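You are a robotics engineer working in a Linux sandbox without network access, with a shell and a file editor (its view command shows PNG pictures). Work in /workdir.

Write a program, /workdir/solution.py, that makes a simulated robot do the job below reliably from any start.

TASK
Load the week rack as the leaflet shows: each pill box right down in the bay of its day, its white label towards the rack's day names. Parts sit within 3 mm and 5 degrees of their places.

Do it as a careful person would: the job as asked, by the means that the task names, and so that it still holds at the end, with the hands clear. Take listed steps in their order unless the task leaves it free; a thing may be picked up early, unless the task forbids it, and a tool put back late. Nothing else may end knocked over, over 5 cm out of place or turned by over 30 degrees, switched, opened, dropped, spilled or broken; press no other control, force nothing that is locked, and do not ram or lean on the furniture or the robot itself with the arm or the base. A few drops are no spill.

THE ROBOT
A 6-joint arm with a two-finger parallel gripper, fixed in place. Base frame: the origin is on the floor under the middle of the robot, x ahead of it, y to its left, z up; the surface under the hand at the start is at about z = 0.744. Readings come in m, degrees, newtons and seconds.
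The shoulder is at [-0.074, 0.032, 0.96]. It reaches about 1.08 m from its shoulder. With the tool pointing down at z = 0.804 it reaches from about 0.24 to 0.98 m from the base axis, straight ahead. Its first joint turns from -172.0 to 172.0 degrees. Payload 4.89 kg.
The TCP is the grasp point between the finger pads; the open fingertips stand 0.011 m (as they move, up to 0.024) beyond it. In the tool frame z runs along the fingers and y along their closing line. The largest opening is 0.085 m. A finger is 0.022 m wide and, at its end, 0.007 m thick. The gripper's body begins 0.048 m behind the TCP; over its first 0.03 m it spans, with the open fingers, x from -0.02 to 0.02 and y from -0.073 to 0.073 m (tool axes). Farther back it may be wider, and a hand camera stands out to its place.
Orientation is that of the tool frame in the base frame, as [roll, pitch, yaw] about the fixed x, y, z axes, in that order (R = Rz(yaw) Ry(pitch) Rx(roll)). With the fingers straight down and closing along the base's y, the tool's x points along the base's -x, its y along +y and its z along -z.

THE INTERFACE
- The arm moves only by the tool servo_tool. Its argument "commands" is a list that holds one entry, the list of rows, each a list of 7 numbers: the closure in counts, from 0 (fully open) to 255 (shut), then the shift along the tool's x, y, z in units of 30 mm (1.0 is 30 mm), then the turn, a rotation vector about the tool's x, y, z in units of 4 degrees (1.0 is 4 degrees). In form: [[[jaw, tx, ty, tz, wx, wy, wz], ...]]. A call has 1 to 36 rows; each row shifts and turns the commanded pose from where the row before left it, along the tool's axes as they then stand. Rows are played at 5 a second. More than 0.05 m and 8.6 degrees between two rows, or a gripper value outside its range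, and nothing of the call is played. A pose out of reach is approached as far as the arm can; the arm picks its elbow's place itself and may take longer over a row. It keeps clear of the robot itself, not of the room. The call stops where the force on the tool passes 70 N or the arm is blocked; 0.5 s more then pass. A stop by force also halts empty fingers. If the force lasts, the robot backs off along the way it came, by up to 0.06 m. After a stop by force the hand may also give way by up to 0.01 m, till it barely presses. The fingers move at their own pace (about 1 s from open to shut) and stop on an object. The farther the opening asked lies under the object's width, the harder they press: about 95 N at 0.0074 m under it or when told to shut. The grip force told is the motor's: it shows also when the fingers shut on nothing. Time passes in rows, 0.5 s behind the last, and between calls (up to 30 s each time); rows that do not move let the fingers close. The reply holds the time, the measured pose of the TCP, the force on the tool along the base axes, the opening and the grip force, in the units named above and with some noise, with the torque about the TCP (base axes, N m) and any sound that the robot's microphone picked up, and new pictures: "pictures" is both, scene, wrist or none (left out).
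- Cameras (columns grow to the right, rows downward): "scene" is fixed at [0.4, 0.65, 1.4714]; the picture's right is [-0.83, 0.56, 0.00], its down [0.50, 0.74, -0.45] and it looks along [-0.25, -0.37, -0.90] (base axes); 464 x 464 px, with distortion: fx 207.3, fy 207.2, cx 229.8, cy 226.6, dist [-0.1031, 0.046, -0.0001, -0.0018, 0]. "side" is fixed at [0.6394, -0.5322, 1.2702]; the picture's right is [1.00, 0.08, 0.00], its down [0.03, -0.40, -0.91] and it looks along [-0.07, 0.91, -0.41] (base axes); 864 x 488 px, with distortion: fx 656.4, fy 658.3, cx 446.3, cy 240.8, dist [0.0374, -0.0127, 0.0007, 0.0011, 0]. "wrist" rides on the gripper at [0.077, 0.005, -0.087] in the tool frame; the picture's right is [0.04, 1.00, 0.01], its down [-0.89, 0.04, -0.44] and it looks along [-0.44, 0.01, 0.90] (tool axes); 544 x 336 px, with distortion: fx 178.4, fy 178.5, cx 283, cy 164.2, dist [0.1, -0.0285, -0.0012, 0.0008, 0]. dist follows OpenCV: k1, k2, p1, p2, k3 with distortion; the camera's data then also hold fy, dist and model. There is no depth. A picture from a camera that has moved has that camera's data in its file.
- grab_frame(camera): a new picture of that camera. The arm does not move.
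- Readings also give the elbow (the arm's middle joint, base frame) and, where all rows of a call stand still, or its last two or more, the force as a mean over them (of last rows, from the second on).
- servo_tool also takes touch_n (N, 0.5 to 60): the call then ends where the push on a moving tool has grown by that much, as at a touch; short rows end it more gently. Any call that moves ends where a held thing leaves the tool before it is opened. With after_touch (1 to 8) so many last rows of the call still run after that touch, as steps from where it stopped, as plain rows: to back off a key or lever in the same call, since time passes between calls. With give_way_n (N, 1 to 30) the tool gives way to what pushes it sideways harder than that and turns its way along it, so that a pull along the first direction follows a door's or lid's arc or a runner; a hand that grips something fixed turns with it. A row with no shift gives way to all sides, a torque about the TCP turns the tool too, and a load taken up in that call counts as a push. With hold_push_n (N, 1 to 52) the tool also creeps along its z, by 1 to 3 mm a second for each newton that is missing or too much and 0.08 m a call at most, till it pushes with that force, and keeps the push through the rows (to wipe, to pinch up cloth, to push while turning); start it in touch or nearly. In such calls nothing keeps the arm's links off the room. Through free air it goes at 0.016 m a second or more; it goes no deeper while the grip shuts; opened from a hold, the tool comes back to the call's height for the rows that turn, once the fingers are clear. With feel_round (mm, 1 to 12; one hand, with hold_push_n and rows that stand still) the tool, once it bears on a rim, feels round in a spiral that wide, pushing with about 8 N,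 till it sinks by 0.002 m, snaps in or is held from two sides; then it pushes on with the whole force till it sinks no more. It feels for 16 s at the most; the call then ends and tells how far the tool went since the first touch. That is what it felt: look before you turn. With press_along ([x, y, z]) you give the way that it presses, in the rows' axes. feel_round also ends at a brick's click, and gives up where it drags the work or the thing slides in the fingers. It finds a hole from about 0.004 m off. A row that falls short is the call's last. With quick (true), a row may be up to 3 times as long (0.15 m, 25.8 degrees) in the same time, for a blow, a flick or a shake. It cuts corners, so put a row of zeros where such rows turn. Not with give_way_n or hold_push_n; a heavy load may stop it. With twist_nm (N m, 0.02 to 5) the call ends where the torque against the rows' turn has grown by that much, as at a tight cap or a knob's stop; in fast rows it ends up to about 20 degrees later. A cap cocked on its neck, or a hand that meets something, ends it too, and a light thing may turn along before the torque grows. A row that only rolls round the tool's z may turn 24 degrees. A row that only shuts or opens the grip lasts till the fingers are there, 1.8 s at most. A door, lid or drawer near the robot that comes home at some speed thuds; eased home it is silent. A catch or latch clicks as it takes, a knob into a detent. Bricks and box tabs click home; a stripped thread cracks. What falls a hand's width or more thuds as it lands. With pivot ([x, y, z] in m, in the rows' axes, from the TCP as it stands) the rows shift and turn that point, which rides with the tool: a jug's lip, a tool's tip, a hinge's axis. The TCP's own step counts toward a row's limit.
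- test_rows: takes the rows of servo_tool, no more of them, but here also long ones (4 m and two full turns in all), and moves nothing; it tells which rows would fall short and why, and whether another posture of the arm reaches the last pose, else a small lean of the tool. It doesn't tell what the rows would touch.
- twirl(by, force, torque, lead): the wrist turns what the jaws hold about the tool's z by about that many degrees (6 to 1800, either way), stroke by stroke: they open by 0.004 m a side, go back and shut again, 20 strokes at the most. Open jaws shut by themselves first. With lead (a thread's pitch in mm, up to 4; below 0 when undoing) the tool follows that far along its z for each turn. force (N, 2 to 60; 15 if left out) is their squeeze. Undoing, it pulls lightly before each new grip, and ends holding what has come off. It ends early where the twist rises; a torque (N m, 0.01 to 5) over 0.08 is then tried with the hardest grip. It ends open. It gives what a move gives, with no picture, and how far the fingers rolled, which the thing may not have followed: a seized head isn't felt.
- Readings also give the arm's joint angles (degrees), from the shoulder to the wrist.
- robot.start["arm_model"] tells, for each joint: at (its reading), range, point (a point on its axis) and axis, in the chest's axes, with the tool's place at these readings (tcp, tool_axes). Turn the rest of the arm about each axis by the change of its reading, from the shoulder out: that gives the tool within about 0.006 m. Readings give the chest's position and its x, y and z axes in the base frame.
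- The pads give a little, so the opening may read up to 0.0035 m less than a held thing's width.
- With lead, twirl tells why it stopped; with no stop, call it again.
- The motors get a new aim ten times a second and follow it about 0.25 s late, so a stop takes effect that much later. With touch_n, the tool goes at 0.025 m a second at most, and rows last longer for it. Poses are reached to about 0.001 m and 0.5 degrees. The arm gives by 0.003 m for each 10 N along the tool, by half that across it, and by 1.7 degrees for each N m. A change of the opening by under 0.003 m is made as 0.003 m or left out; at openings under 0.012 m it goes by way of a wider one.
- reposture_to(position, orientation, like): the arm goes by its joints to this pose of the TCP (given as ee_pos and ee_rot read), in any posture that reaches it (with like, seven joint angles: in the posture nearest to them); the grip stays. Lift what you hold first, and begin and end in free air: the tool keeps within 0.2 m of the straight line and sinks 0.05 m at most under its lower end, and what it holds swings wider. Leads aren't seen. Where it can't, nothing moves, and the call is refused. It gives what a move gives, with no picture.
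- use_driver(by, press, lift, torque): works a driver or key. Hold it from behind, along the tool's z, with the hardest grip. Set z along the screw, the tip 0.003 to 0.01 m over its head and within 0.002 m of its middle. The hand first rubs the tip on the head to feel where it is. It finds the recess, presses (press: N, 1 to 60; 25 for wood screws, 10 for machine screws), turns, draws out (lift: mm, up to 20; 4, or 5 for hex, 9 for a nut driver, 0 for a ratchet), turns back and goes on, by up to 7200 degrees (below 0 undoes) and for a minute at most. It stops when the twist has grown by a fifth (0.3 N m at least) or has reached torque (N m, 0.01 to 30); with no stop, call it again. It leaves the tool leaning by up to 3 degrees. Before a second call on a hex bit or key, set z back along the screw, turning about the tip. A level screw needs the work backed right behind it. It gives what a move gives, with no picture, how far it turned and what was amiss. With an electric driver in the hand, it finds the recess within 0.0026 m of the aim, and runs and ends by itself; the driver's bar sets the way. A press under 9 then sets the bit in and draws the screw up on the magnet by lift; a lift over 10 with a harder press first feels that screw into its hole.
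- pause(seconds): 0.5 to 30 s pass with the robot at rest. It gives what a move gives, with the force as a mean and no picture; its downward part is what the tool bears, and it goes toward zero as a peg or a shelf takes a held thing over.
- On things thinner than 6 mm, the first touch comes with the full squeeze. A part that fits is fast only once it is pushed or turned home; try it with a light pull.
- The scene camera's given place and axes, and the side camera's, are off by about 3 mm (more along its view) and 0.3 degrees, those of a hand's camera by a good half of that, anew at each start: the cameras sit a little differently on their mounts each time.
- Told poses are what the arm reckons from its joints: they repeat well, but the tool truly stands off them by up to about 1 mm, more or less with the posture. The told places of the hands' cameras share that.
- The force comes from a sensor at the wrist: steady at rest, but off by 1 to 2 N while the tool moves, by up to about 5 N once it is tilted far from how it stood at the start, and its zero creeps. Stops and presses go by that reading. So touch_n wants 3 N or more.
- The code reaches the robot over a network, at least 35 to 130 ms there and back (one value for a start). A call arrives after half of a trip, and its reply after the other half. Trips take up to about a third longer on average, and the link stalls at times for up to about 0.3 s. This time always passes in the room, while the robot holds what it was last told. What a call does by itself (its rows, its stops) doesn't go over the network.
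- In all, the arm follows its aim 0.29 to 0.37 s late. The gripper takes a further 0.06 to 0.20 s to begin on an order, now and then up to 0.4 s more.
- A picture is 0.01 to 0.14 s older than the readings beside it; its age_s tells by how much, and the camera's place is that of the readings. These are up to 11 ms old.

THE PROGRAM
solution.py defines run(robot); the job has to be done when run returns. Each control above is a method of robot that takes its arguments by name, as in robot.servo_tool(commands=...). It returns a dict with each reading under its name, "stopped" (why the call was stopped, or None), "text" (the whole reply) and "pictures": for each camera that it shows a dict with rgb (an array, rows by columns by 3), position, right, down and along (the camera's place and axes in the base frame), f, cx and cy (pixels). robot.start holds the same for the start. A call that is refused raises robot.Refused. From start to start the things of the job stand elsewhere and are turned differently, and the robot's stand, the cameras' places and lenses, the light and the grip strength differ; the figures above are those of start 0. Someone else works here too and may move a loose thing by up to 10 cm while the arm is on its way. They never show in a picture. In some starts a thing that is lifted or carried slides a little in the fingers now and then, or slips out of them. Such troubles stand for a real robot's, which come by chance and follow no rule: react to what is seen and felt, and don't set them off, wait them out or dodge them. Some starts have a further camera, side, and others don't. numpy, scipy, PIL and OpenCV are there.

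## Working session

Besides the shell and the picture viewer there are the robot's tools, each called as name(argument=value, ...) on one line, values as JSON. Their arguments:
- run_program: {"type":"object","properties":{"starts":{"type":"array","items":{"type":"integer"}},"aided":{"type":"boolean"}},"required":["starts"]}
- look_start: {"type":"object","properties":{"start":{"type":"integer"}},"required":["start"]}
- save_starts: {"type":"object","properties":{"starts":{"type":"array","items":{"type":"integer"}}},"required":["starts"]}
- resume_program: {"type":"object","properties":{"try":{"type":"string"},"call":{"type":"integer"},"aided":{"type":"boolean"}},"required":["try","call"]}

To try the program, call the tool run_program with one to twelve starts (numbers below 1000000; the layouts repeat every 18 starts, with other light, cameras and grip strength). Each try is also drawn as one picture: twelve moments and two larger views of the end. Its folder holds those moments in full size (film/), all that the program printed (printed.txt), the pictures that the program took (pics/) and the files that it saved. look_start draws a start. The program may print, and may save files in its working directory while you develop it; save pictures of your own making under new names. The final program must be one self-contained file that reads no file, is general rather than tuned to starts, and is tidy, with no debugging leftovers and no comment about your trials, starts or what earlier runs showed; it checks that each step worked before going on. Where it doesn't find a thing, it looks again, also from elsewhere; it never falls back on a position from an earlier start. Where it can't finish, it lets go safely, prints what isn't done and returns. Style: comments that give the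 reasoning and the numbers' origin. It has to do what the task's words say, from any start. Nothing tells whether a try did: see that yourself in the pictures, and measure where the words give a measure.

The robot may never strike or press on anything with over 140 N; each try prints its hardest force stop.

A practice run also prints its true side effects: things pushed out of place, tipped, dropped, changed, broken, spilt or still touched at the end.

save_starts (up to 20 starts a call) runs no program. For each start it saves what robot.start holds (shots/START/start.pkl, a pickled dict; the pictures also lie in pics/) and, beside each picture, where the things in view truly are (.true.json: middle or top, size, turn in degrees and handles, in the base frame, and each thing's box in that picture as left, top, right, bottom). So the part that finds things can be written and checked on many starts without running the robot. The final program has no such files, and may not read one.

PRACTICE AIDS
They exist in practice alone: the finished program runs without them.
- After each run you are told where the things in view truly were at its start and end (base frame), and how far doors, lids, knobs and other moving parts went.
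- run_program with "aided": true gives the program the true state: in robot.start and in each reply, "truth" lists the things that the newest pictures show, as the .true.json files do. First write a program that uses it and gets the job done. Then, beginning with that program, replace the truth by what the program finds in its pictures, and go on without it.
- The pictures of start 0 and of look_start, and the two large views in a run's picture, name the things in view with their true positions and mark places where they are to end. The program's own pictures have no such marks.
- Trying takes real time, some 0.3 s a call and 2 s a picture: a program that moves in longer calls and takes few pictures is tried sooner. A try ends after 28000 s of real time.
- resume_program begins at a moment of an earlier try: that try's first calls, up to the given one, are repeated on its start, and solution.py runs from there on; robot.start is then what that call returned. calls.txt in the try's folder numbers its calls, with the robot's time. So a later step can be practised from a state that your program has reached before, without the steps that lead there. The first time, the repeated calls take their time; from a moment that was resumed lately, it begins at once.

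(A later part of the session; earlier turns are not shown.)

run_program(starts=[2,5,7,8,9,10,11,12,14,15,16,17], aided=true)

```text
start 2: the program ran to its end; ended at 372 s after 188 calls; force stops 0; side effects: none; picture: runs/010_start2/film.png
truly, at the start (base frame, m): week rack middle [0.442, 0.505, 0.755], turned -40.0 degrees; monday pill box middle [0.684, 0.284, 0.774], turned 66.0 degrees; tuesday pill box middle [0.334, 0.762, 0.774], turned 30.0 degrees; wednesday pill box middle [0.41, 0.722, 0.769], turned 108.0 degrees; thursday pill box middle [0.625, 0.45, 0.769], turned 82.0 degrees; friday pill box middle [0.341, 0.657, 0.769], turned 110.0 degrees; saturday pill box middle [0.775, 0.346, 0.774], turned 172.0 degrees; sunday pill box middle [0.224, 0.717, 0.774], turned -75.0 degrees; chemist tray middle [0.737, 0.337, 0.746], turned -58.0 degrees
truly, at the end (base frame, m): week rack middle [0.442, 0.505, 0.755], turned -40.0 degrees; monday pill box middle [0.381, 0.574, 0.778], turned -40.0 degrees; tuesday pill box middle [0.405, 0.555, 0.778], turned -40.0 degrees; wednesday pill box middle [0.428, 0.535, 0.778], turned -40.0 degrees; thursday pill box middle [0.451, 0.516, 0.778], turned -40.0 degrees; friday pill box middle [0.475, 0.497, 0.778], turned -40.0 degrees; saturday pill box middle [0.498, 0.477, 0.778], turned -40.0 degrees; sunday pill box middle [0.521, 0.458, 0.778], turned -40.0 degrees; pill box tray middle [0.243, 0.756, 0.746], turned -47.0 degrees; chemist tray middle [0.737, 0.337, 0.746], turned -58.0 degrees
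All seven boxes are right down in their bays.

start 5: the program ran to its end; ended at 397 s after 188 calls; force stops 0; side effects: none; picture: runs/010_start5/film.png
truly, at the start (base frame, m): week rack middle [0.55, 0.608, 0.748], turned -21.0 degrees; monday pill box middle [0.702, 0.334, 0.766], turned -27.0 degrees; tuesday pill box middle [0.271, 0.808, 0.766], turned -21.0 degrees; wednesday pill box middle [0.413, 0.764, 0.761], turned -69.0 degrees; thursday pill box middle [0.668, 0.508, 0.761], turned 143.0 degrees; friday pill box middle [0.306, 0.92, 0.766], turned 135.0 degrees; saturday pill box middle [0.218, 0.86, 0.766], turned 73.0 degrees; sunday pill box middle [0.796, 0.354, 0.766], turned -89.0 degrees
truly, at the end (base frame, m): week rack middle [0.55, 0.608, 0.748], turned -21.0 degrees; monday pill box middle [0.47, 0.653, 0.77], turned -21.0 degrees; tuesday pill box middle [0.499, 0.642, 0.77], turned -21.0 degrees; wednesday pill box middle [0.527, 0.632, 0.77], turned -20.0 degrees; thursday pill box middle [0.555, 0.621, 0.771], turned -21.0 degrees; friday pill box middle [0.583, 0.61, 0.77], turned -21.0 degrees; saturday pill box middle [0.611, 0.6, 0.77], turned -21.0 degrees; sunday pill box middle [0.64, 0.589, 0.771], turned -21.0 degrees; chemist tray middle [0.737, 0.346, 0.738], turned -66.0 degrees; pill rack leaflet middle [0.738, 0.809, 0.865], turned -47.0 degrees
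Friday's box: it could not be put where it was to go
All seven boxes are right down in their bays.

start 7: the program ran to its end; ended at 11 s after 11 calls; force stops 0; side effects: none; picture: runs/010_start7/film.png
truly, at the start (base frame, m): week rack middle [0.44, 0.716, 0.748], turned -128.0 degrees; monday pill box middle [0.875, 0.486, 0.761], turned 44.0 degrees; tuesday pill box middle [0.203, 0.797, 0.766], turned -139.0 degrees; wednesday pill box middle [0.363, 0.813, 0.761], turned -58.0 degrees; thursday pill box middle [0.156, 0.86, 0.766], turned -115.0 degrees; friday pill box middle [0.692, 0.537, 0.766], turned -101.0 degrees; saturday pill box middle [0.671, 0.436, 0.766], turned 8.0 degrees; sunday pill box middle [0.179, 0.961, 0.766], turned -151.0 degrees
truly, at the end (base frame, m): week rack middle [0.44, 0.716, 0.748], turned -128.0 degrees; monday pill box middle [0.875, 0.486, 0.761], turned 44.0 degrees; tuesday pill box middle [0.203, 0.797, 0.766], turned -139.0 degrees; wednesday pill box middle [0.363, 0.813, 0.761], turned -58.0 degrees; thursday pill box middle [0.156, 0.86, 0.766], turned -115.0 degrees; friday pill box middle [0.692, 0.537, 0.766], turned -101.0 degrees; saturday pill box middle [0.671, 0.436, 0.766], turned 8.0 degrees; sunday pill box middle [0.179, 0.961, 0.766], turned -151.0 degrees
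Stopped: the rack was not found
Not seen right down in their bays: Monday, Tuesday, Wednesday, Thursday, Friday, Saturday, Sunday

start 8: the program ran to its end; ended at 641 s after 290 calls; force stops 0; side effects: none; picture: runs/010_start8/film.png
truly, at the start (base frame, m): week rack middle [0.451, 0.632, 0.746], turned 9.0 degrees; monday pill box middle [0.297, 0.963, 0.764], turned -121.0 degrees; tuesday pill box middle [0.797, 0.431, 0.764], turned 170.0 degrees; wednesday pill box middle [0.189, 0.874, 0.764], turned 78.0 degrees; thursday pill box middle [0.658, 0.653, 0.759], turned 175.0 degrees; friday pill box middle [0.252, 0.854, 0.764], turned -133.0 degrees; saturday pill box middle [0.757, 0.514, 0.764], turned 44.0 degrees; sunday pill box middle [0.236, 0.973, 0.764], turned 143.0 degrees
truly, at the end (base frame, m): week rack middle [0.452, 0.632, 0.746], turned 9.0 degrees; monday pill box middle [0.364, 0.632, 0.767], turned 9.0 degrees; tuesday pill box middle [0.393, 0.637, 0.767], turned 9.0 degrees; wednesday pill box middle [0.421, 0.641, 0.767], turned 8.0 degrees; thursday pill box middle [0.45, 0.646, 0.768], turned 9.0 degrees; friday pill box middle [0.478, 0.65, 0.767], turned 8.0 degrees; saturday pill box middle [0.507, 0.655, 0.767], turned 9.0 degrees; sunday pill box middle [0.535, 0.659, 0.767], turned 8.0 degrees
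Tuesday's box: it does not show where it was
Wednesday's box: the fingers did not get down to it
Thursday's box: it does not show where it was
Sunday's box: it slipped out of the fingers
Sunday's box: it slipped out of the fingers
All seven boxes are right down in their bays.

start 9: the program ran to its end; ended at 311 s after 163 calls; force stops 0; side effects: none; picture: runs/010_start9/film.png
truly, at the start (base frame, m): week rack middle [0.575, 0.443, 0.764], turned 54.0 degrees; monday pill box middle [0.371, 0.867, 0.783], turned 36.0 degrees; tuesday pill box middle [0.746, 0.221, 0.783], turned 53.0 degrees; wednesday pill box middle [0.51, 0.692, 0.777], turned -159.0 degrees; thursday pill box middle [0.732, 0.408, 0.777], turned -175.0 degrees; friday pill box middle [0.323, 0.838, 0.783], turned -60.0 degrees; saturday pill box middle [0.848, 0.321, 0.783], turned 21.0 degrees; sunday pill box middle [0.426, 0.794, 0.783], turned 162.0 degrees
truly, at the end (base frame, m): week rack middle [0.575, 0.443, 0.764], turned 54.0 degrees; monday pill box middle [0.51, 0.377, 0.786], turned 54.0 degrees; tuesday pill box middle [0.528, 0.401, 0.787], turned 54.0 degrees; wednesday pill box middle [0.546, 0.427, 0.786], turned 55.0 degrees; thursday pill box middle [0.564, 0.452, 0.786], turned 55.0 degrees; friday pill box middle [0.582, 0.476, 0.786], turned 55.0 degrees; saturday pill box middle [0.599, 0.5, 0.787], turned 54.0 degrees; sunday pill box middle [0.617, 0.525, 0.786], turned 54.0 degrees; chemist tray middle [0.809, 0.241, 0.755], turned -56.0 degrees
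Wednesday's box: it slipped out of the fingers
All seven boxes are right down in their bays.

start 10: the program ran to its end; ended at 511 s after 249 calls; force stops 0; side effects: none; picture: runs/010_start10/film.png
truly, at the start (base frame, m): week rack middle [0.503, 0.664, 0.758], turned -166.0 degrees; monday pill box middle [0.892, 0.367, 0.772], turned -63.0 degrees; tuesday pill box middle [0.31, 0.847, 0.777], turned 43.0 degrees; wednesday pill box middle [0.298, 0.771, 0.777], turned 49.0 degrees; thursday pill box middle [0.227, 0.842, 0.777], turned 178.0 degrees; friday pill box middle [0.318, 0.689, 0.772], turned 85.0 degrees; saturday pill box middle [0.653, 0.47, 0.777], turned -156.0 degrees; sunday pill box middle [0.765, 0.492, 0.777], turned -123.0 degrees
truly, at the end (base frame, m): week rack middle [0.502, 0.664, 0.758], turned -167.0 degrees; monday pill box middle [0.591, 0.671, 0.78], turned -167.0 degrees; tuesday pill box middle [0.562, 0.665, 0.78], turned -166.0 degrees; wednesday pill box middle [0.534, 0.658, 0.78], turned -167.0 degrees; thursday pill box middle [0.505, 0.651, 0.78], turned -166.0 degrees; friday pill box middle [0.477, 0.644, 0.78], turned -167.0 degrees; saturday pill box middle [0.449, 0.637, 0.78], turned -166.0 degrees; sunday pill box middle [0.42, 0.631, 0.78], turned -166.0 degrees; chemist tray middle [0.699, 0.469, 0.75], turned -52.0 degrees; pill box tray middle [0.262, 0.82, 0.75], turned -89.0 degrees; pill rack leaflet middle [0.743, 0.781, 0.876], turned -51.0 degrees
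Tuesday's box: it slipped out of the fingers
All seven boxes are right down in their bays.

start 11: the program ran to its end; ended at 553 s after 233 calls; force stops 0; side effects: none; picture: runs/010_start11/film.png
truly, at the start (base frame, m): week rack middle [0.643, 0.578, 0.764], turned 39.0 degrees; monday pill box middle [0.428, 0.805, 0.783], turned 64.0 degrees; tuesday pill box middle [0.852, 0.207, 0.783], turned -124.0 degrees; wednesday pill box middle [0.498, 0.754, 0.783], turned -102.0 degrees; thursday pill box middle [0.783, 0.276, 0.783], turned -118.0 degrees; friday pill box middle [0.532, 0.657, 0.778], turned -75.0 degrees; saturday pill box middle [0.74, 0.236, 0.783], turned -59.0 degrees; sunday pill box middle [0.515, 0.81, 0.783], turned -34.0 degrees; pill box tray middle [0.45, 0.78, 0.755], turned -66.0 degrees
truly, at the end (base frame, m): week rack middle [0.643, 0.578, 0.764], turned 39.0 degrees; monday pill box middle [0.562, 0.531, 0.787], turned 39.0 degrees; tuesday pill box middle [0.586, 0.55, 0.787], turned 39.0 degrees; wednesday pill box middle [0.61, 0.57, 0.787], turned 39.0 degrees; thursday pill box middle [0.634, 0.589, 0.787], turned 39.0 degrees; friday pill box middle [0.658, 0.608, 0.787], turned 39.0 degrees; saturday pill box middle [0.681, 0.628, 0.787], turned 39.0 degrees; sunday pill box middle [0.706, 0.647, 0.787], turned 39.0 degrees; pill box tray middle [0.45, 0.78, 0.755], turned -66.0 degrees; pill rack leaflet middle [0.879, 0.686, 0.881], turned -58.0 degrees; chemist tray middle [0.806, 0.236, 0.755], turned -69.0 degrees
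Friday's box: it slipped out of the fingers
Friday's box: it slipped out of the fingers
All seven boxes are right down in their bays.

start 12: the program ran to its end; ended at 399 s after 188 calls; force stops 0; side effects: none; picture: runs/010_start12/film.png
truly, at the start (base frame, m): week rack middle [0.544, 0.614, 0.755], turned -26.0 degrees; monday pill box middle [0.909, 0.346, 0.769], turned 57.0 degrees; tuesday pill box middle [0.339, 0.842, 0.774], turned -76.0 degrees; wednesday pill box middle [0.49, 0.798, 0.769], turned 95.0 degrees; thursday pill box middle [0.456, 0.886, 0.774], turned 109.0 degrees; friday pill box middle [0.441, 0.747, 0.769], turned 118.0 degrees; saturday pill box middle [0.787, 0.483, 0.774], turned -173.0 degrees; sunday pill box middle [0.71, 0.379, 0.774], turned 55.0 degrees
truly, at the end (base frame, m): week rack middle [0.544, 0.614, 0.755], turned -26.0 degrees; monday pill box middle [0.469, 0.667, 0.778], turned -26.0 degrees; tuesday pill box middle [0.497, 0.653, 0.778], turned -27.0 degrees; wednesday pill box middle [0.524, 0.64, 0.778], turned -26.0 degrees; thursday pill box middle [0.551, 0.627, 0.778], turned -26.0 degrees; friday pill box middle [0.578, 0.613, 0.778], turned -26.0 degrees; saturday pill box middle [0.605, 0.599, 0.778], turned -27.0 degrees; sunday pill box middle [0.632, 0.586, 0.778], turned -27.0 degrees; chemist tray middle [0.723, 0.424, 0.746], turned -71.0 degrees; pill rack leaflet middle [0.8, 0.755, 0.872], turned -54.0 degrees
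Thursday's box: it could not be put where it was to go
All seven boxes are right down in their bays.

start 14: the program ran to its end; ended at 366 s after 189 calls; force stops 0; side effects: none; picture: runs/010_start14/film.png
truly, at the start (base frame, m): week rack middle [0.404, 0.636, 0.764], turned -6.0 degrees; monday pill box middle [0.759, 0.508, 0.778], turned -126.0 degrees; tuesday pill box middle [0.238, 0.829, 0.783], turned -157.0 degrees; wednesday pill box middle [0.304, 0.875, 0.783], turned 127.0 degrees; thursday pill box middle [0.617, 0.583, 0.778], turned -119.0 degrees; friday pill box middle [0.187, 0.876, 0.783], turned -70.0 degrees; saturday pill box middle [0.578, 0.396, 0.783], turned -78.0 degrees; sunday pill box middle [0.267, 0.959, 0.783], turned -2.0 degrees
truly, at the end (base frame, m): week rack middle [0.404, 0.637, 0.764], turned -6.0 degrees; monday pill box middle [0.315, 0.661, 0.787], turned -6.0 degrees; tuesday pill box middle [0.345, 0.658, 0.787], turned -7.0 degrees; wednesday pill box middle [0.376, 0.655, 0.787], turned -6.0 degrees; thursday pill box middle [0.406, 0.651, 0.787], turned -7.0 degrees; friday pill box middle [0.436, 0.648, 0.787], turned -7.0 degrees; saturday pill box middle [0.467, 0.645, 0.787], turned -6.0 degrees; sunday pill box middle [0.497, 0.641, 0.787], turned -7.0 degrees; chemist tray middle [0.626, 0.392, 0.755], turned -41.0 degrees; pill rack leaflet middle [0.648, 0.798, 0.881], turned -27.0 degrees; pill box tray middle [0.266, 0.885, 0.755], turned -62.0 degrees
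All seven boxes are right down in their bays.

start 15: the program ran to its end; ended at 403 s after 179 calls; force stops 0; side effects: none; picture: runs/010_start15/film.png
truly, at the start (base frame, m): week rack middle [0.507, 0.517, 0.762], turned -53.0 degrees; monday pill box middle [0.743, 0.359, 0.781], turned 137.0 degrees; tuesday pill box middle [0.662, 0.281, 0.781], turned -95.0 degrees; wednesday pill box middle [0.346, 0.659, 0.781], turned 178.0 degrees; thursday pill box middle [0.263, 0.7, 0.781], turned -110.0 degrees; friday pill box middle [0.373, 0.724, 0.781], turned 179.0 degrees; saturday pill box middle [0.688, 0.392, 0.781], turned 163.0 degrees; sunday pill box middle [0.345, 0.925, 0.776], turned -124.0 degrees
truly, at the end (base frame, m): week rack middle [0.507, 0.517, 0.762], turned -53.0 degrees; monday pill box middle [0.464, 0.597, 0.785], turned -52.0 degrees; tuesday pill box middle [0.483, 0.573, 0.785], turned -52.0 degrees; wednesday pill box middle [0.5, 0.549, 0.785], turned -54.0 degrees; thursday pill box middle [0.518, 0.525, 0.785], turned -53.0 degrees; friday pill box middle [0.536, 0.501, 0.785], turned -52.0 degrees; saturday pill box middle [0.555, 0.477, 0.785], turned -52.0 degrees; sunday pill box middle [0.572, 0.453, 0.785], turned -53.0 degrees; chemist tray middle [0.7, 0.348, 0.753], turned -52.0 degrees; pill box tray middle [0.305, 0.712, 0.753], turned -32.0 degrees; pill rack leaflet middle [0.732, 0.697, 0.879], turned -45.0 degrees
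Tuesday's box: it slipped out of the fingers
All seven boxes are right down in their bays.

start 16: the program ran to its end; ended at 527 s after 225 calls; force stops 0; side effects: none; picture: runs/010_start16/film.png
truly, at the start (base frame, m): week rack middle [0.353, 0.753, 0.756], turned -113.0 degrees; monday pill box middle [0.199, 0.923, 0.775], turned 78.0 degrees; tuesday pill box middle [0.646, 0.512, 0.775], turned -33.0 degrees; wednesday pill box middle [0.182, 0.859, 0.775], turned -171.0 degrees; thursday pill box middle [0.593, 0.651, 0.77], turned -55.0 degrees; friday pill box middle [0.127, 0.993, 0.775], turned 58.0 degrees; saturday pill box middle [0.046, 0.876, 0.775], turned 28.0 degrees; sunday pill box middle [0.758, 0.476, 0.775], turned -172.0 degrees
truly, at the end (base frame, m): week rack middle [0.354, 0.754, 0.756], turned -112.0 degrees; monday pill box middle [0.4, 0.831, 0.779], turned -113.0 degrees; tuesday pill box middle [0.389, 0.803, 0.779], turned -113.0 degrees; wednesday pill box middle [0.378, 0.776, 0.778], turned -112.0 degrees; thursday pill box middle [0.366, 0.748, 0.779], turned -113.0 degrees; friday pill box middle [0.355, 0.721, 0.779], turned -112.0 degrees; saturday pill box middle [0.344, 0.693, 0.778], turned -112.0 degrees; sunday pill box middle [0.332, 0.666, 0.779], turned -113.0 degrees; pill box tray middle [0.136, 0.917, 0.747], turned -24.0 degrees; pill rack leaflet middle [0.623, 0.895, 0.874], turned -32.0 degrees
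Wednesday's box: it slipped out of the fingers
Wednesday's box: it slipped out of the fingers
All seven boxes are right down in their bays.

start 17: the program ran to its end; ended at 286 s after 145 calls; force stops 0; side effects: none; picture: runs/010_start17/film.png
truly, at the start (base frame, m): week rack middle [0.396, 0.604, 0.755], turned 83.0 degrees; monday pill box middle [0.704, 0.491, 0.774], turned 17.0 degrees; tuesday pill box middle [0.048, 0.794, 0.774], turned 133.0 degrees; wednesday pill box middle [0.296, 0.851, 0.769], turned -53.0 degrees; thursday pill box middle [0.599, 0.487, 0.774], turned -126.0 degrees; friday pill box middle [0.16, 0.794, 0.774], turned 109.0 degrees; saturday pill box middle [0.107, 0.907, 0.774], turned -140.0 degrees; sunday pill box middle [0.64, 0.401, 0.774], turned 161.0 degrees; chemist tray middle [0.639, 0.459, 0.747], turned -33.0 degrees
truly, at the end (base frame, m): week rack middle [0.396, 0.604, 0.755], turned 83.0 degrees; monday pill box middle [0.372, 0.519, 0.777], turned 83.0 degrees; tuesday pill box middle [0.376, 0.548, 0.777], turned 83.0 degrees; wednesday pill box middle [0.38, 0.577, 0.777], turned 83.0 degrees; thursday pill box middle [0.383, 0.606, 0.777], turned 83.0 degrees; friday pill box middle [0.387, 0.634, 0.777], turned 82.0 degrees; saturday pill box middle [0.39, 0.663, 0.777], turned 83.0 degrees; sunday pill box middle [0.394, 0.692, 0.777], turned 83.0 degrees; chemist tray middle [0.639, 0.459, 0.747], turned -33.0 degrees
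All seven boxes are right down in their bays.
```

```bash
cd /workdir && ls && wc -l src/* && cat src/10_head.py src/20_vision.py
```

```text
build.sh
cam.py
data.py
ed.py
explib.py
explib2.py
lg.py
mont.py
pics
racks.pkl
rp.py
runs
shots
sol.py
solution.py
src
src_v1
start0
survey.py
t_box.py
t_box2.py
t_dbg.py
t_held.py
t_plan.py
t_rack.py
t_size.py
  132 src/10_head.py
  610 src/20_vision.py
  182 src/30_arm.py
  692 src/40_job.py
   65 src/90_dev.py
 1681 total
"""Loads the week rack: seven pill boxes, Monday to Sunday, each into the bay of its day.

The wrist camera finds the rack by its row of coloured names. The rack then serves as a target
that gives the camera's mounting error, the table's height, the parts' size and the day colours
under the present light. Boxes are found by fitting a labelled cuboid to the pictures.

The bays leave no room for a finger between two boxes, so a box goes in held by its two narrow
ends. One that cannot be taken that way (too far out, hemmed in, fallen over) is first stood up
on a bare part of the table. Lengths are in metres and angles in radians.
"""
import contextlib
import functools
import itertools
from collections import namedtuple

import cv2
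import numpy as np
from scipy.spatial.transform import Rotation

# The leaflet's steps take the days in this order. A box has the colour of its name on the rack.
DAYS = ("Monday", "Tuesday", "Wednesday", "Thursday", "Friday", "Saturday", "Sunday")
RAINBOW = np.array([[.65, .23, .20], [.80, .47, .19], [.81, .71, .24], [.33, .56, .25],
                    [.24, .38, .62], [.43, .30, .56], [.76, .47, .59]], np.float32)
ORANGE = DAYS.index("Tuesday")
WOOD, TABLE, WHITE, DARK = 7, 8, 9, 10      # colour classes that follow those of the seven days

# The parts' design, measured in close pictures; one common scale factor is fitted at each run.
# Box axes: x across its thickness, y away from the labelled end, z up.
# Rack axes: x from Monday to Sunday, y away from the names. A seated box has the rack's axes.
BOX_HALF = np.array([.013, .025, .030])
BOX_ROUNDING = .002
LABEL_HALF_WIDTH = .0108
TOP_LABEL = (-.0224, -.0030)                # its span along y, on the top face
END_LABEL = (.004, .025)                    # its span along z, on the labelled end
RACK_HALF = np.array([.115, .0474, .016])
BAY_PITCH, BAY_Y, BAY_HALF, BAY_DEPTH = .031, .0132, (.0137, .0256), .0235
NAME_Y, NAME_HALF = -.0319, (.0139, .0129)
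TRAY_FLOOR, TRAY_RIM = .005, .014           # heights over the table
ROUGH_TABLE_Z = .744                        # as told, to about 1 cm; only seeds the search

UP = np.array([0., 0., 1.])


class Trouble(Exception):
    """A step did not work out; the message says what was seen or felt."""


# ---------------------------------------------------------------------------------- geometry

def unit(v):
    return v / np.maximum(np.linalg.norm(v, axis=-1, keepdims=True), 1e-12)


def turn(rotation_vector):
    return Rotation.from_rotvec(rotation_vector).as_matrix()


def turn_between(a, b):
    """The rotation vector that takes axes a to axes b, in the axes a."""
    return Rotation.from_matrix(a.T @ b).as_rotvec()


def heading(angle):
    return np.array([np.cos(angle), np.sin(angle), 0.])


def grid(*ranges):
    return np.array(list(itertools.product(*ranges)), float)


class Pose:
    """A place and three axes (columns); with half sizes it is also a solid cuboid."""

    def __init__(self, at, axes, half=None):
        self.at, self.axes, self.half = np.array(at, float), np.array(axes, float), half

    def __matmul__(self, inner):
        return Pose(self.outer(inner.at), self.axes @ inner.axes, inner.half)

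    def inverse(self):
        return Pose(-self.at @ self.axes, self.axes.T)

    def outer(self, points):
        return np.asarray(points) @ self.axes.T + self.at

    def inner(self, points):
        return (points - self.at) @ self.axes

    def moved(self, shift, spin=(0., 0., 0.)):
        return Pose(self.at + shift, turn(spin) @ self.axes, self.half)

    def near(self, other, distance, degrees):
        return (np.linalg.norm(self.at - other.at) < distance
                and np.linalg.norm(turn_between(self.axes, other.axes)) < np.radians(degrees))

    def extent(self, direction):
        """How far the cuboid reaches from its middle along a direction."""
        return np.abs(direction @ self.axes) @ self.half

    def distance(self, points):
        """Distance of points from the cuboid, below zero inside it."""
        beyond = np.abs(self.inner(points)) - self.half
        return np.linalg.norm(np.maximum(beyond, 0), axis=-1) + np.minimum(beyond.max(-1), 0)

    def hides(self, eye, points):
        """Whether the cuboid stands between an eye and each of the points."""
        start = self.inner(eye)
        way = self.inner(points) - start + 1e-12
        a, b = (-self.half - start) / way, (self.half - start) / way
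        enters, leaves = np.minimum(a, b).max(-1), np.maximum(a, b).min(-1)
        return (enters < leaves) & (leaves > 0) & (enters < .985)


def block(low, high):
    low, high = np.array(low), np.array(high)
    return Pose((low + high) / 2, np.eye(3), np.abs(high - low) / 2)


def robust_fit(misfit, spread, start, tolerance):
    """Gauss-Newton on misfits in pixels. Those well over the tolerance count little, and each
    parameter is drawn gently to zero, by its spread."""
    x = np.array(start, float)
    for _ in range(3):
        error = misfit(x)
        slope = np.column_stack([(misfit(x + step) - error) * 1e3
                                 for step in np.diag(spread) * 1e-3])
        weighted = slope.T / (tolerance ** 2 + error ** 2)
        x -= spread * np.linalg.solve(weighted @ slope + np.eye(len(x)),
                                      weighted @ error + x / spread)
    return x


# ---------------------------------------------------------------------------------- pictures

CELL, MAP_CELLS = .005, 560                 # maps from above cover 1.4 m to each side of the base


def cell_of(points):
    return np.rint(np.asarray(points)[..., :2] / CELL).astype(int) + MAP_CELLS // 2


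def map_points(z):
    x, y = np.meshgrid(*[(np.arange(MAP_CELLS) - MAP_CELLS // 2) * CELL] * 2)
    return np.dstack([x, y, np.full_like(x, z)])


def sample(image, pixels, smooth=cv2.INTER_LINEAR):
    """An image's values at pixel places of any shape; zero outside of it."""
    flat = pixels.reshape(-1, 2).astype(np.float32)
    folded = np.resize(flat, (len(flat) // 1024 + 1, 1024, 2))     # remap limits each side
    values = cv2.remap(image, folded, None, smooth)
    return values.reshape(-1, *image.shape[2:])[:len(flat)].reshape(
        pixels.shape[:-1] + image.shape[2:])


def tint(rgb):
    """Hue (angle) and saturation (size) as one complex number: shade changes it little."""
    hsv = cv2.cvtColor(np.float32(rgb).reshape(-1, 1, 3), cv2.COLOR_RGB2HSV)[:, 0]
    return (hsv[:, 1] * np.exp(1j * np.radians(hsv[:, 0]))).reshape(np.shape(rgb)[:-1])


def white_of(rgb):
    """The colour cast, taken from the palest things in view (leaflet, trays, labels)."""
    pixels = rgb[rgb.max(-1) < .98]
    palest = pixels[pixels.min(-1) >= np.percentile(pixels.min(-1), 97)].mean(0)
    return palest / palest.mean()


class Palette:
    """Sorts pixels into the seven day colours, wood, table, white and dark."""

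    def __init__(self, white, colours):
        self.white, self.colours = white, colours

    def classify(self, rgb):
        seen = tint(cv2.GaussianBlur(rgb, (0, 0), .6) / self.white)
        misfits = []
        for known in tint(self.colours[:TABLE] / self.white):
            # Gloss and shade change the saturation far more than the hue.
            off = (seen - known) * np.conj(known) / abs(known)
            misfits.append((off.real / (.22 * abs(known))) ** 2 + (off.imag / .055) ** 2)
        misfits.append(np.abs(seen - tint(self.colours[TABLE] / self.white)) ** 2 / .06 ** 2)
        misfits.append(np.abs(seen) ** 2 / .06 ** 2)
        misfits = np.array(misfits)
        # The wood inside the bays is as vivid as the orange, but yellower and under half as bright.
        orange = self.colours[ORANGE]
        yellower = np.degrees(np.angle(seen / tint(orange / self.white)))
        misfits[ORANGE] += np.maximum(50 * (.55 - rgb.max(-1) / orange.max()) + 1.6 * yellower, 0)
        shares = np.exp((misfits.min(0) - misfits) / 2)
        lit = np.clip((rgb.max(-1) + np.ptp(rgb, axis=-1) - .16) / .06, 0, 1)
        return np.float32([*(shares / shares.sum(0) * lit), 1 - lit])


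class View:
    """A picture with its camera; hand holds the solids of the gripper, which hide things."""

    def __init__(self, picture, hand=()):
        self.rgb = np.float32(picture["rgb"]) / 255
        axes = np.column_stack([picture["right"], picture["down"], picture["along"]])
        self.camera = self.told = Pose(picture["position"], Rotation.from_matrix(axes).as_matrix())
        self.focal = np.array([picture["f"], picture.get("fy", picture["f"])])
        self.middle = np.array([picture["cx"], picture["cy"]]) - .5   # told from a pixel's corner
        self.lens = np.array(picture.get("dist", np.zeros(5)), float)
        self.hand, self.classes = list(hand), None

    def remount(self, error):
        """Corrects the told camera by a shift and a turn in its own axes."""
        self.camera = self.told @ Pose(error[:3], turn(error[3:]))

    def distort(self, x, y):
        k1, k2, p1, p2, k3 = self.lens
        r2 = x * x + y * y
        gain = 1 + r2 * (k1 + r2 * (k2 + r2 * k3))
        return np.stack([x * gain + 2 * p1 * x * y + p2 * (r2 + 2 * x * x),
                         y * gain + 2 * p2 * x * y + p1 * (r2 + 2 * y * y)], -1)

    def project(self, points):
        local = self.camera.inner(points)
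        depth = np.maximum(local[..., 2], 1e-3)
        x, y = local[..., 0] / depth, local[..., 1] / depth
        # Beyond the picture's corners the lens polynomial folds back into the picture.
        far = np.hypot(x, y) > 1.05 * np.linalg.norm(self.middle / self.focal)
        return np.where(far[..., None], -99., self.distort(x, y) * self.focal + self.middle)

    def ray(self, pixel):
        flat = wanted = (pixel - self.middle) / self.focal
        for _ in range(12):
            flat = flat + .8 * (wanted - self.distort(*flat))
        return unit(self.camera.axes @ [*flat, 1.])

    def point_at(self, pixel, z):
        ray = self.ray(pixel)
        return self.camera.at + ray * (z - self.camera.at[2]) / min(ray[2], -1e-3)

    def density(self, point):
        """Pixels for each unit of solid angle towards a point; it grows near a wide view's rim."""
        sight = point - self.camera.at
        across = np.linalg.svd(sight[None])[2][1:] * np.linalg.norm(sight) * 1e-4
        density = abs(np.linalg.det(self.project(point + across) - self.project(point))) * 1e8
        return np.clip(density, self.focal.prod(), 30 * self.focal.prod())

    def span(self, length, point):
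        """About how many pixels a length covers at a point."""
        return length * np.sqrt(self.density(point)) / np.linalg.norm(point - self.camera.at)

    def frames(self, pixels, margin=2):
        height, width = self.rgb.shape[:2]
        return ((pixels > margin) & (pixels < np.array([width, height]) - 1 - margin)).all(-1)

    def shows(self, points, solids=()):
        shown = self.frames(self.project(points))
        for solid in [*self.hand, *solids]:
            shown &= ~solid.hides(self.camera.at, points)
        return shown

    def from_above(self, image, z):
        return sample(image, self.project(map_points(z)))


class Edges:
    """Where a model's edges show in a view, each sought across its own direction.

    strength(pixels, change) rates the places along each search line; change is the colour step
    there, going outward. The best place is then centred on its step, to a part of a pixel."""

    STEP = .25

    def __init__(self, view, points, along, outward, reach, strength):
        start = view.project(points)
        self.reach = reach = max(1.5, round(view.span(reach, points.mean(0)) * 2) / 2)
        tangent = view.project(points + along * 1e-4) - start
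        normal = unit(tangent[:, ::-1] * [1, -1])
        normal *= np.sign(((view.project(points + outward * 1e-4) - start) * normal).sum(1))[:, None]
        offsets = np.arange(-reach - 1.5, reach + 1.51, self.STEP)
        pixels = start[:, None] + offsets[:, None] * normal[:, None]
        change = (sample(view.rgb, pixels + normal[:, None] * .5, cv2.INTER_CUBIC)
                  - sample(view.rgb, pixels - normal[:, None] * .5, cv2.INTER_CUBIC))
        rating = strength(pixels, normal[:, None], change)
        rating = rating * (np.abs(offsets) <= reach) * np.exp(-.5 * (offsets / reach) ** 2)
        best, each = rating.argmax(1), np.arange(len(points))
        step = np.einsum("nsc,nc->ns", change, unit(change[each, best]))
        place = offsets[best]
        for _ in range(3):
            window = step * (np.abs(offsets - place[:, None]) <= 1.25)
            peak = np.maximum(window - .6 * window.max(1, keepdims=True), 0)
            place = peak @ offsets / (peak.sum(1) + 1e-9)
        self.view, self.normal = view, normal
        self.pixels = start + place[:, None] * normal
        self.found = (rating[each, best] > .012) & view.frames(self.pixels)   # over the grain

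    def misfit(self, points):
        """Pixels between each edge and its model point; edges not found are far outliers."""
        across = ((self.view.project(points) - self.pixels) * self.normal).sum(1)
        return np.where(self.found, across, 99.)


def best_matches(pattern, yaws, count):
    """Slides and turns a pattern of (x, y, map) over maps from above; gives the separate places
    where the mean of the maps' values is highest, as (value, pose)."""
    best = np.full((MAP_CELLS, MAP_CELLS), -np.inf)
    best_yaw = np.zeros_like(best)
    for yaw in yaws:
        total, axes = 0, turn(UP * yaw)
        for x, y, values in pattern:
            column, row = np.rint(axes[:2, :2] @ [x, y] / CELL).astype(int)
            total = total + np.roll(values, (-row, -column), (0, 1))
        best_yaw[total > best] = yaw
        best = np.maximum(best, total)
    places, matches = map_points(0.), []
    for _ in range(count):
        cell = np.unravel_index(best.argmax(), best.shape)
        matches.append((best[cell] / len(pattern), Pose(places[cell], turn(UP * best_yaw[cell]))))
        best[np.linalg.norm(places - places[cell], axis=-1) < .02] = -np.inf
    return matches


# ---------------------------------------------------------------------------------- the rack

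def scale_of(rack):
    return rack.half[0] / RACK_HALF[0]


def on_rack(rack, flat):
    """Base-frame points of (x, y) places on the rack's top, given at the design's size."""
    flat = np.asarray(flat, float)
    height = np.full(flat.shape[:-1] + (1,), RACK_HALF[2])
    return rack.outer(np.concatenate([flat, height], -1) * scale_of(rack))


def seat_of(rack, day):
    """The pose of a day's box when it is right down in its bay."""
< truncated lines 365-472 >
...in=0.):
    """Whether points of a box's skin (design size) lie on one of its two white labels."""
    _, y, z = np.moveaxis(points, -1, 0)
    top = (z > BOX_HALF[2] - 1e-6) & (y < TOP_LABEL[1] + margin)
    end = (y < 1e-6 - BOX_HALF[1]) & (z > END_LABEL[0] - margin) & (z < END_LABEL[1] + margin)
    return top | end


def box_skin():
    """Tiles of about 6 mm over a box: middles, normals, areas and whether they are label."""
    counts, rows = np.array([4, 7, 8]), []
    for axis, side in itertools.product(range(3), (-1, 1)):
        ranges = [[side] if a == axis else (np.arange(n) * 2 + 1) / n - 1
                  for a, n in enumerate(counts)]
        area = np.prod(np.delete(2 * BOX_HALF / counts, axis))
        rows += [[*point, *np.eye(3)[axis] * side, area] for point in grid(*ranges) * BOX_HALF]
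    rows = np.array(rows)
    return rows[:, :3], rows[:, 3:6], rows[:, 6], on_label(rows[:, :3])


def box_ridges():
    """Points along a box's twelve edges, with the normals of the two faces that meet there."""
    rows, axes = [], np.eye(3)
    for (a, b), sa, sb in itertools.product(((0, 1), (0, 2), (1, 2)), (-1, 1), (-1, 1)):
        c = 3 - a - b
        for along in np.linspace(-1, 1, round(BOX_HALF[c] / .002)) * (BOX_HALF[c] - .004):
            rows.append([(axes[a] * sa + axes[b] * sb) * BOX_HALF + axes[c] * along,
                         axes[a] * sa, axes[b] * sb])
    return np.array(rows).swapaxes(0, 1)


def label_rim():
    """Points round the top label, with their outward directions."""
    middle = np.array([0, np.mean(TOP_LABEL), BOX_HALF[2]])
    half = np.array([LABEL_HALF_WIDTH, np.ptp(TOP_LABEL) / 2, 0])
    return np.array([[middle + (out + np.cross(UP, out) * part) * half, out]
                     for out in map(heading, np.arange(4) * np.pi / 2)
                     for part in np.linspace(-.7, .7, 5)]).swapaxes(0, 1)


SKIN, RIDGES, LABEL_RIM = box_skin(), box_ridges(), label_rim()


def colour_of(view, day, rack):
    """How much each pixel has a day's colour, and where that day's name on the rack shows."""
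    name = np.zeros(view.rgb.shape[:2], np.uint8)
    corners = view.project(name_patch(rack, day, 1.2, 2))
    if (corners > -99).all():
        cv2.fillConvexPoly(name, cv2.convexHull(np.int32(np.rint(corners))), 1)
    return view.classes[day] * (1 - name), name


def patches_of(view, day, rack):
    """The patches of a day's colour, largest first: each as its middle (pixels) and its mask."""
    mask = np.uint8(colour_of(view, day, rack)[0] > .5)
    mask = cv2.morphologyEx(mask, cv2.MORPH_OPEN, np.ones((3, 3)))     # drops others' blurred rims
    count, numbers, stats, middles = cv2.connectedComponentsWithStats(mask)
    left, patches = sorted(range(1, count), key=lambda n: -stats[n, cv2.CC_STAT_AREA])[:40], []
    places = {n: view.point_at(middles[n], rack.at[2] + rack.half[2]) for n in left}
    while left:
        # The labels can cut a box's colour in pieces, so pieces within its size go together.
        ray = view.ray(middles[left[0]])
        pieces = [n for n in left
                  if np.linalg.norm(np.cross(places[n] - places[left[0]], ray)) < .075]
        left = [n for n in left if n not in pieces]
        mask = cv2.dilate(np.uint8(np.isin(numbers, pieces)), np.ones((3, 3)))
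        patches.append((np.argwhere(mask).mean(0)[::-1], mask))
    return patches


class Sighting:
    """One patch of a day's colour in one view, against which poses of the box are rated."""

    def __init__(self, view, day, rack, mask, solids):
        self.view, self.day, self.solids = view, day, solids
        colour, name = colour_of(view, day, rack)
        self.area = 0.
        if mask is not None:
            self.area, self.middle = (colour * mask).sum(), np.argwhere(mask).mean(0)[::-1]
            self.ray = view.ray(self.middle)
        # Another box or the hand may be in front, so they speak less against a pose.
        others = view.classes[:WOOD].sum(0) - view.classes[day] + view.classes[DARK]
        self.maps = np.float32(np.dstack([colour, view.classes[WHITE],
                                          np.maximum(.6 * others, name)]))

    def agreement(self, places, axes, scale):
        """Overlap over union of what is seen and what each of many poses would show."""
        tiles, normals, areas, label = SKIN
        view = self.view
        points = places[:, None] + (tiles * scale) @ axes.swapaxes(1, 2)
        to_eye = view.camera.at - points
        facing = np.maximum((unit(to_eye) * (normals @ axes.swapaxes(1, 2))).sum(-1), 0)
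        weight = (areas * scale ** 2 * facing / (to_eye ** 2).sum(-1)
                  * view.density(places.mean(0)))
        for solid in self.solids:
            weight *= ~solid.hides(view.camera.at, points)
        colour, white, excused = np.moveaxis(sample(self.maps, view.project(points)), -1, 0)
        match = np.where(label, white, colour)
        # A face seen at a grazing angle mirrors its surroundings instead of showing its colour.
        against = (1 - match) * (1 - excused) * np.clip(facing / .45, 0, 1)
        overlap = (weight * match).sum(1)
        left_over = np.maximum(self.area - (weight * colour)[:, ~label].sum(1), 0)
        return overlap / (overlap + (weight * against).sum(1) + left_over + 1)

    def edges(self, box, reach):
        """Points of the box's outline and round its top label (box axes), and where they show."""
        view, scale = self.view, box.half[0] / BOX_HALF[0]
        points, first, second = RIDGES
        eye = box.inner(view.camera.at) / scale
        to_eye = eye - points
        along = np.cross(first, second)
        out = unit(np.cross(along, to_eye))
        out *= np.sign((out * (first + second)).sum(1))[:, None]
        # Beside a label that shows, the rim of colour is too thin to give an outline.
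        first_shows, second_shows = (first * to_eye).sum(1) > 0, (second * to_eye).sum(1) > 0
        inward = points - np.where(first_shows[:, None], second, first) * .003
        outline = (first_shows != second_shows) & ~on_label(inward, .002)
        for solid in view.hand:             # the soft pads swallow a little of the outline
            outline &= solid.distance(box.outer(points * scale)) > .004
        points = points + BOX_ROUNDING * (out - first - second)
        points, along, out = points[outline], along[outline], out[outline]
        if unit(eye - UP * BOX_HALF)[2] > .3:
            points, out = np.vstack([points, LABEL_RIM[0]]), np.vstack([out, LABEL_RIM[1]])
            along = np.vstack([along, np.cross(UP, LABEL_RIM[1])])
        points = points * scale
        round_label = np.arange(len(points))[:, None] >= outline.sum()

        def strength(pixels, normal, change):
            inside, outside = (sample(view.classes[self.day], pixels + side * 2 * normal)
                               for side in (-1, 1))
            leaves_colour = np.linalg.norm(change, axis=-1) * np.maximum(inside - outside, 0)
            leaves_white = (change @ unit(RAINBOW[self.day] - RAINBOW[self.day].mean())
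                            * sample(view.classes[WHITE], pixels - 2 * normal))
            return np.where(round_label, leaves_white, leaves_colour)

        edges = Edges(view, box.outer(points), along @ box.axes.T, out @ box.axes.T, reach, strength)
        edges.shown = view.shows(box.outer(points + out * .0015), self.solids)
        edges.round_label = round_label[:, 0]
        return points, edges


def agreement(sightings, places, axes, scale):
    return np.mean([each.agreement(places, axes, scale) for each in sightings], 0)


class Found(namedtuple("Found", "pose overlap edges label")):
    """A box's pose, its overlap with the pictures, and the shares of its edges and of its top
    label's rim that show where they should. Right poses rate about 0.9 on each, wrong ones
    under 0.5 on the edges."""

    def merit(self):
        return self.overlap + self.edges

    def shaped(self):
        return self.overlap > .5 and self.edges > .55 and self.merit() > 1.25

    def sure(self):
        return self.shaped() and self.label > .3

    def exact(self):
        return self.sure() and self.merit() > 1.6


def climb(sightings, box, freedoms):
    """Improves a pose's agreement by ever smaller trial steps. Each row of freedoms is a first
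    step's size: a shift and a turn."""
    random = np.random.default_rng(0)
    for size in (1, .7, .5, .3, .2):
        steps = random.normal(size=(20 * len(freedoms), len(freedoms))) @ freedoms * size
        steps[0] = 0
        values = agreement(sightings, box.at + steps[:, :3], turn(steps[:, 3:]) @ box.axes,
                           box.half[0] / BOX_HALF[0])
        box = box.moved(*np.split(steps[values.argmax()], 2))
    return box


def fit_box(sightings, box, freedoms):
    """Fits a nearly right pose to the box's edges."""
    def posed(x):
        return box.moved(*np.split(x @ freedoms, 2))

    def misfit(x):
        now = posed(x)
        return np.concatenate([edges.misfit(now.outer(points))[edges.shown]
                               for points, edges in found])

    x = np.zeros(len(freedoms))
    for reach in (.005, .0025, .0015):
        found = [each.edges(posed(x), reach) for each in sightings]
        if sum(edges.shown.sum() for _, edges in found) < 8:
            return Found(box, 0., 0., 0.)
        x = robust_fit(misfit, np.ones(len(x)), x, found[0][1].reach / 4)
    pose = posed(x)
    overlap = agreement(sightings, pose.at[None], pose.axes[None], pose.half[0] / BOX_HALF[0])[0]
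    agree = np.abs(misfit(x)) < .8
    rim = np.concatenate([edges.round_label[edges.shown] for _, edges in found])
    return Found(pose, overlap, agree.mean(), agree[rim].sum() / max(rim.sum(), 10))


def freedoms(shifts=(), turns=()):
    return np.array([[*v, 0, 0, 0] for v in shifts] + [[0, 0, 0, *v] for v in turns], float)


STANDING = turn(np.outer(np.radians(np.arange(0, 360, 15)), UP))
ANY_WAY_UP = Rotation.random(2500, random_state=0).as_matrix()         # about 15 degrees apart


def locate_box(sightings, middle, half, standing):
    """The pose that best explains the sightings of a box whose middle is roughly known."""
    if standing:
        shifts, attitudes, tries = grid(*[np.linspace(-.014, .014, 5)] * 2, [0]), STANDING, 4
        ways = freedoms(np.diag([.004, .004, .002]), [UP * .15])
    else:
        shifts, attitudes, tries = np.zeros((1, 3)), ANY_WAY_UP, 10
        ways = freedoms(np.eye(3) * .004, np.eye(3) * .15)
    places = np.repeat(middle + shifts, len(attitudes), 0)
    axes = np.tile(attitudes, (len(shifts), 1, 1))
    values = agreement(sightings, places, axes, half[0] / BOX_HALF[0])
    results = []
    for _ in range(tries):
        best = values.argmax()
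        values[np.einsum("nij,ij->n", axes, axes[best]) > 2.3] = -1    # within 50 degrees of it
        box = climb(sightings, Pose(places[best], axes[best], half), ways)
        results += [fit_box(sightings, box.moved(0, UP * yaw), ways) for yaw in (0, -.15, .15)]
    return max(results, key=Found.merit)


def crossing(eyes, rays, rough):
    """The point nearest to all rays, drawn slightly to a rough place."""
    across = [np.eye(3) - np.outer(ray, ray) for ray in rays]
    return np.linalg.solve(sum(across) + .01 * np.eye(3),
                           sum(a @ eye for a, eye in zip(across, eyes)) + .01 * rough)


def settled(box):
    """A box seen within 4 degrees of resting on a face is taken to rest on it."""
    axis = box.axes[:, np.abs(box.axes[2]).argmax()]
    spin = np.cross(axis * np.sign(axis[2]), UP)
    return box.moved(0, spin) if np.linalg.norm(spin) < np.radians(4) else box


def upright(box):
    return box.axes[2, 2] > np.cos(np.radians(4))


# ---------------------------------------------------------------------------------- the table

class Table:
    """The table as a map: its extent, where it is bare, and the leaflet that stands on it."""

    def __init__(self, view, rack):
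        self.z = rack.at[2] - rack.half[2]
        self.points = map_points(self.z)
        cloth = np.uint8(view.from_above(view.classes[TABLE], self.z) > .5)
        _, numbers = cv2.connectedComponents(cv2.morphologyEx(cloth, cv2.MORPH_OPEN, np.ones((5, 5))))
        round_rack = numbers[(rack.distance(self.points) < .15) & (numbers > 0)]
        if not len(round_rack):
            raise Trouble("no table shows round the rack")
        self.bare = numbers == np.bincount(round_rack).argmax()
        self.outline = cv2.convexHull(np.float32(self.points[self.bare][:, :2]))
        self.extent = cv2.fillConvexPoly(np.zeros_like(cloth), np.int32(cell_of(self.outline)), 1) > 0
        self.leaflet = self.find_leaflet(view, rack)

    def find_leaflet(self, view, rack):
        """The leaflet as a solid, if one shows. Its foot is the one straight border between
        table and white that is much longer than a tray."""
        light = view.rgb.min(-1)
        light = light > np.median(light[view.classes[TABLE] > .5])
        sheet = view.from_above(view.classes[WHITE] * light, self.z) * self.extent
        pattern = [(x, y, sheet if y > 0 else np.float32(self.bare))
                   for x in np.linspace(-.2, .2, 9) for y in (-.02, -.007, .007, .04)]
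        away = rack.at - view.camera.at
        yaws = np.arctan2(away[1], away[0]) - np.pi / 2 + np.radians(np.arange(-60, 61, 2))
        value, foot = best_matches(pattern, yaws, 1)[0]
        if value < .7:
            return []
        # The sheet is about A3, on its side, and leans back by more than these 20 degrees.
        leaning = Pose(UP * self.z, turn([-np.radians(20), 0, 0]))
        return [foot @ leaning @ block((-.24, 0, 0), (.24, .15, .32))]

    def update(self, view, solids):
        """Maps the part under a view anew, as far as no known solid hides it."""
        solids = [Pose(solid.at, solid.axes, solid.half + .003) for solid in solids]
        near = self.extent & (np.linalg.norm(self.points - view.camera.at, axis=-1)
                              < 2 * (view.camera.at[2] - self.z))
        points = self.points[near]
        self.bare[near] = np.where(view.shows(points, solids),
                                   sample(view.classes[TABLE], view.project(points)) > .5,
                                   self.bare[near])

    def inside(self, point):
        """How far a point lies within the table's edge."""
        return cv2.pointPolygonTest(self.outline, (float(point[0]), float(point[1])), True)

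    def ground(self, points):
        """The height to stay above: where the table is not bare there may be a tray's rim."""
        column, row = np.clip(cell_of(points), 0, MAP_CELLS - 1).T
        return self.z + np.where(self.bare[row, column], 0, TRAY_RIM)

    def room(self):
        """For each cell, the distance to the nearest one that is not bare."""
        return cv2.distanceTransform(cv2.medianBlur(np.uint8(self.bare), 3), cv2.DIST_L2, 5) * CELL
```

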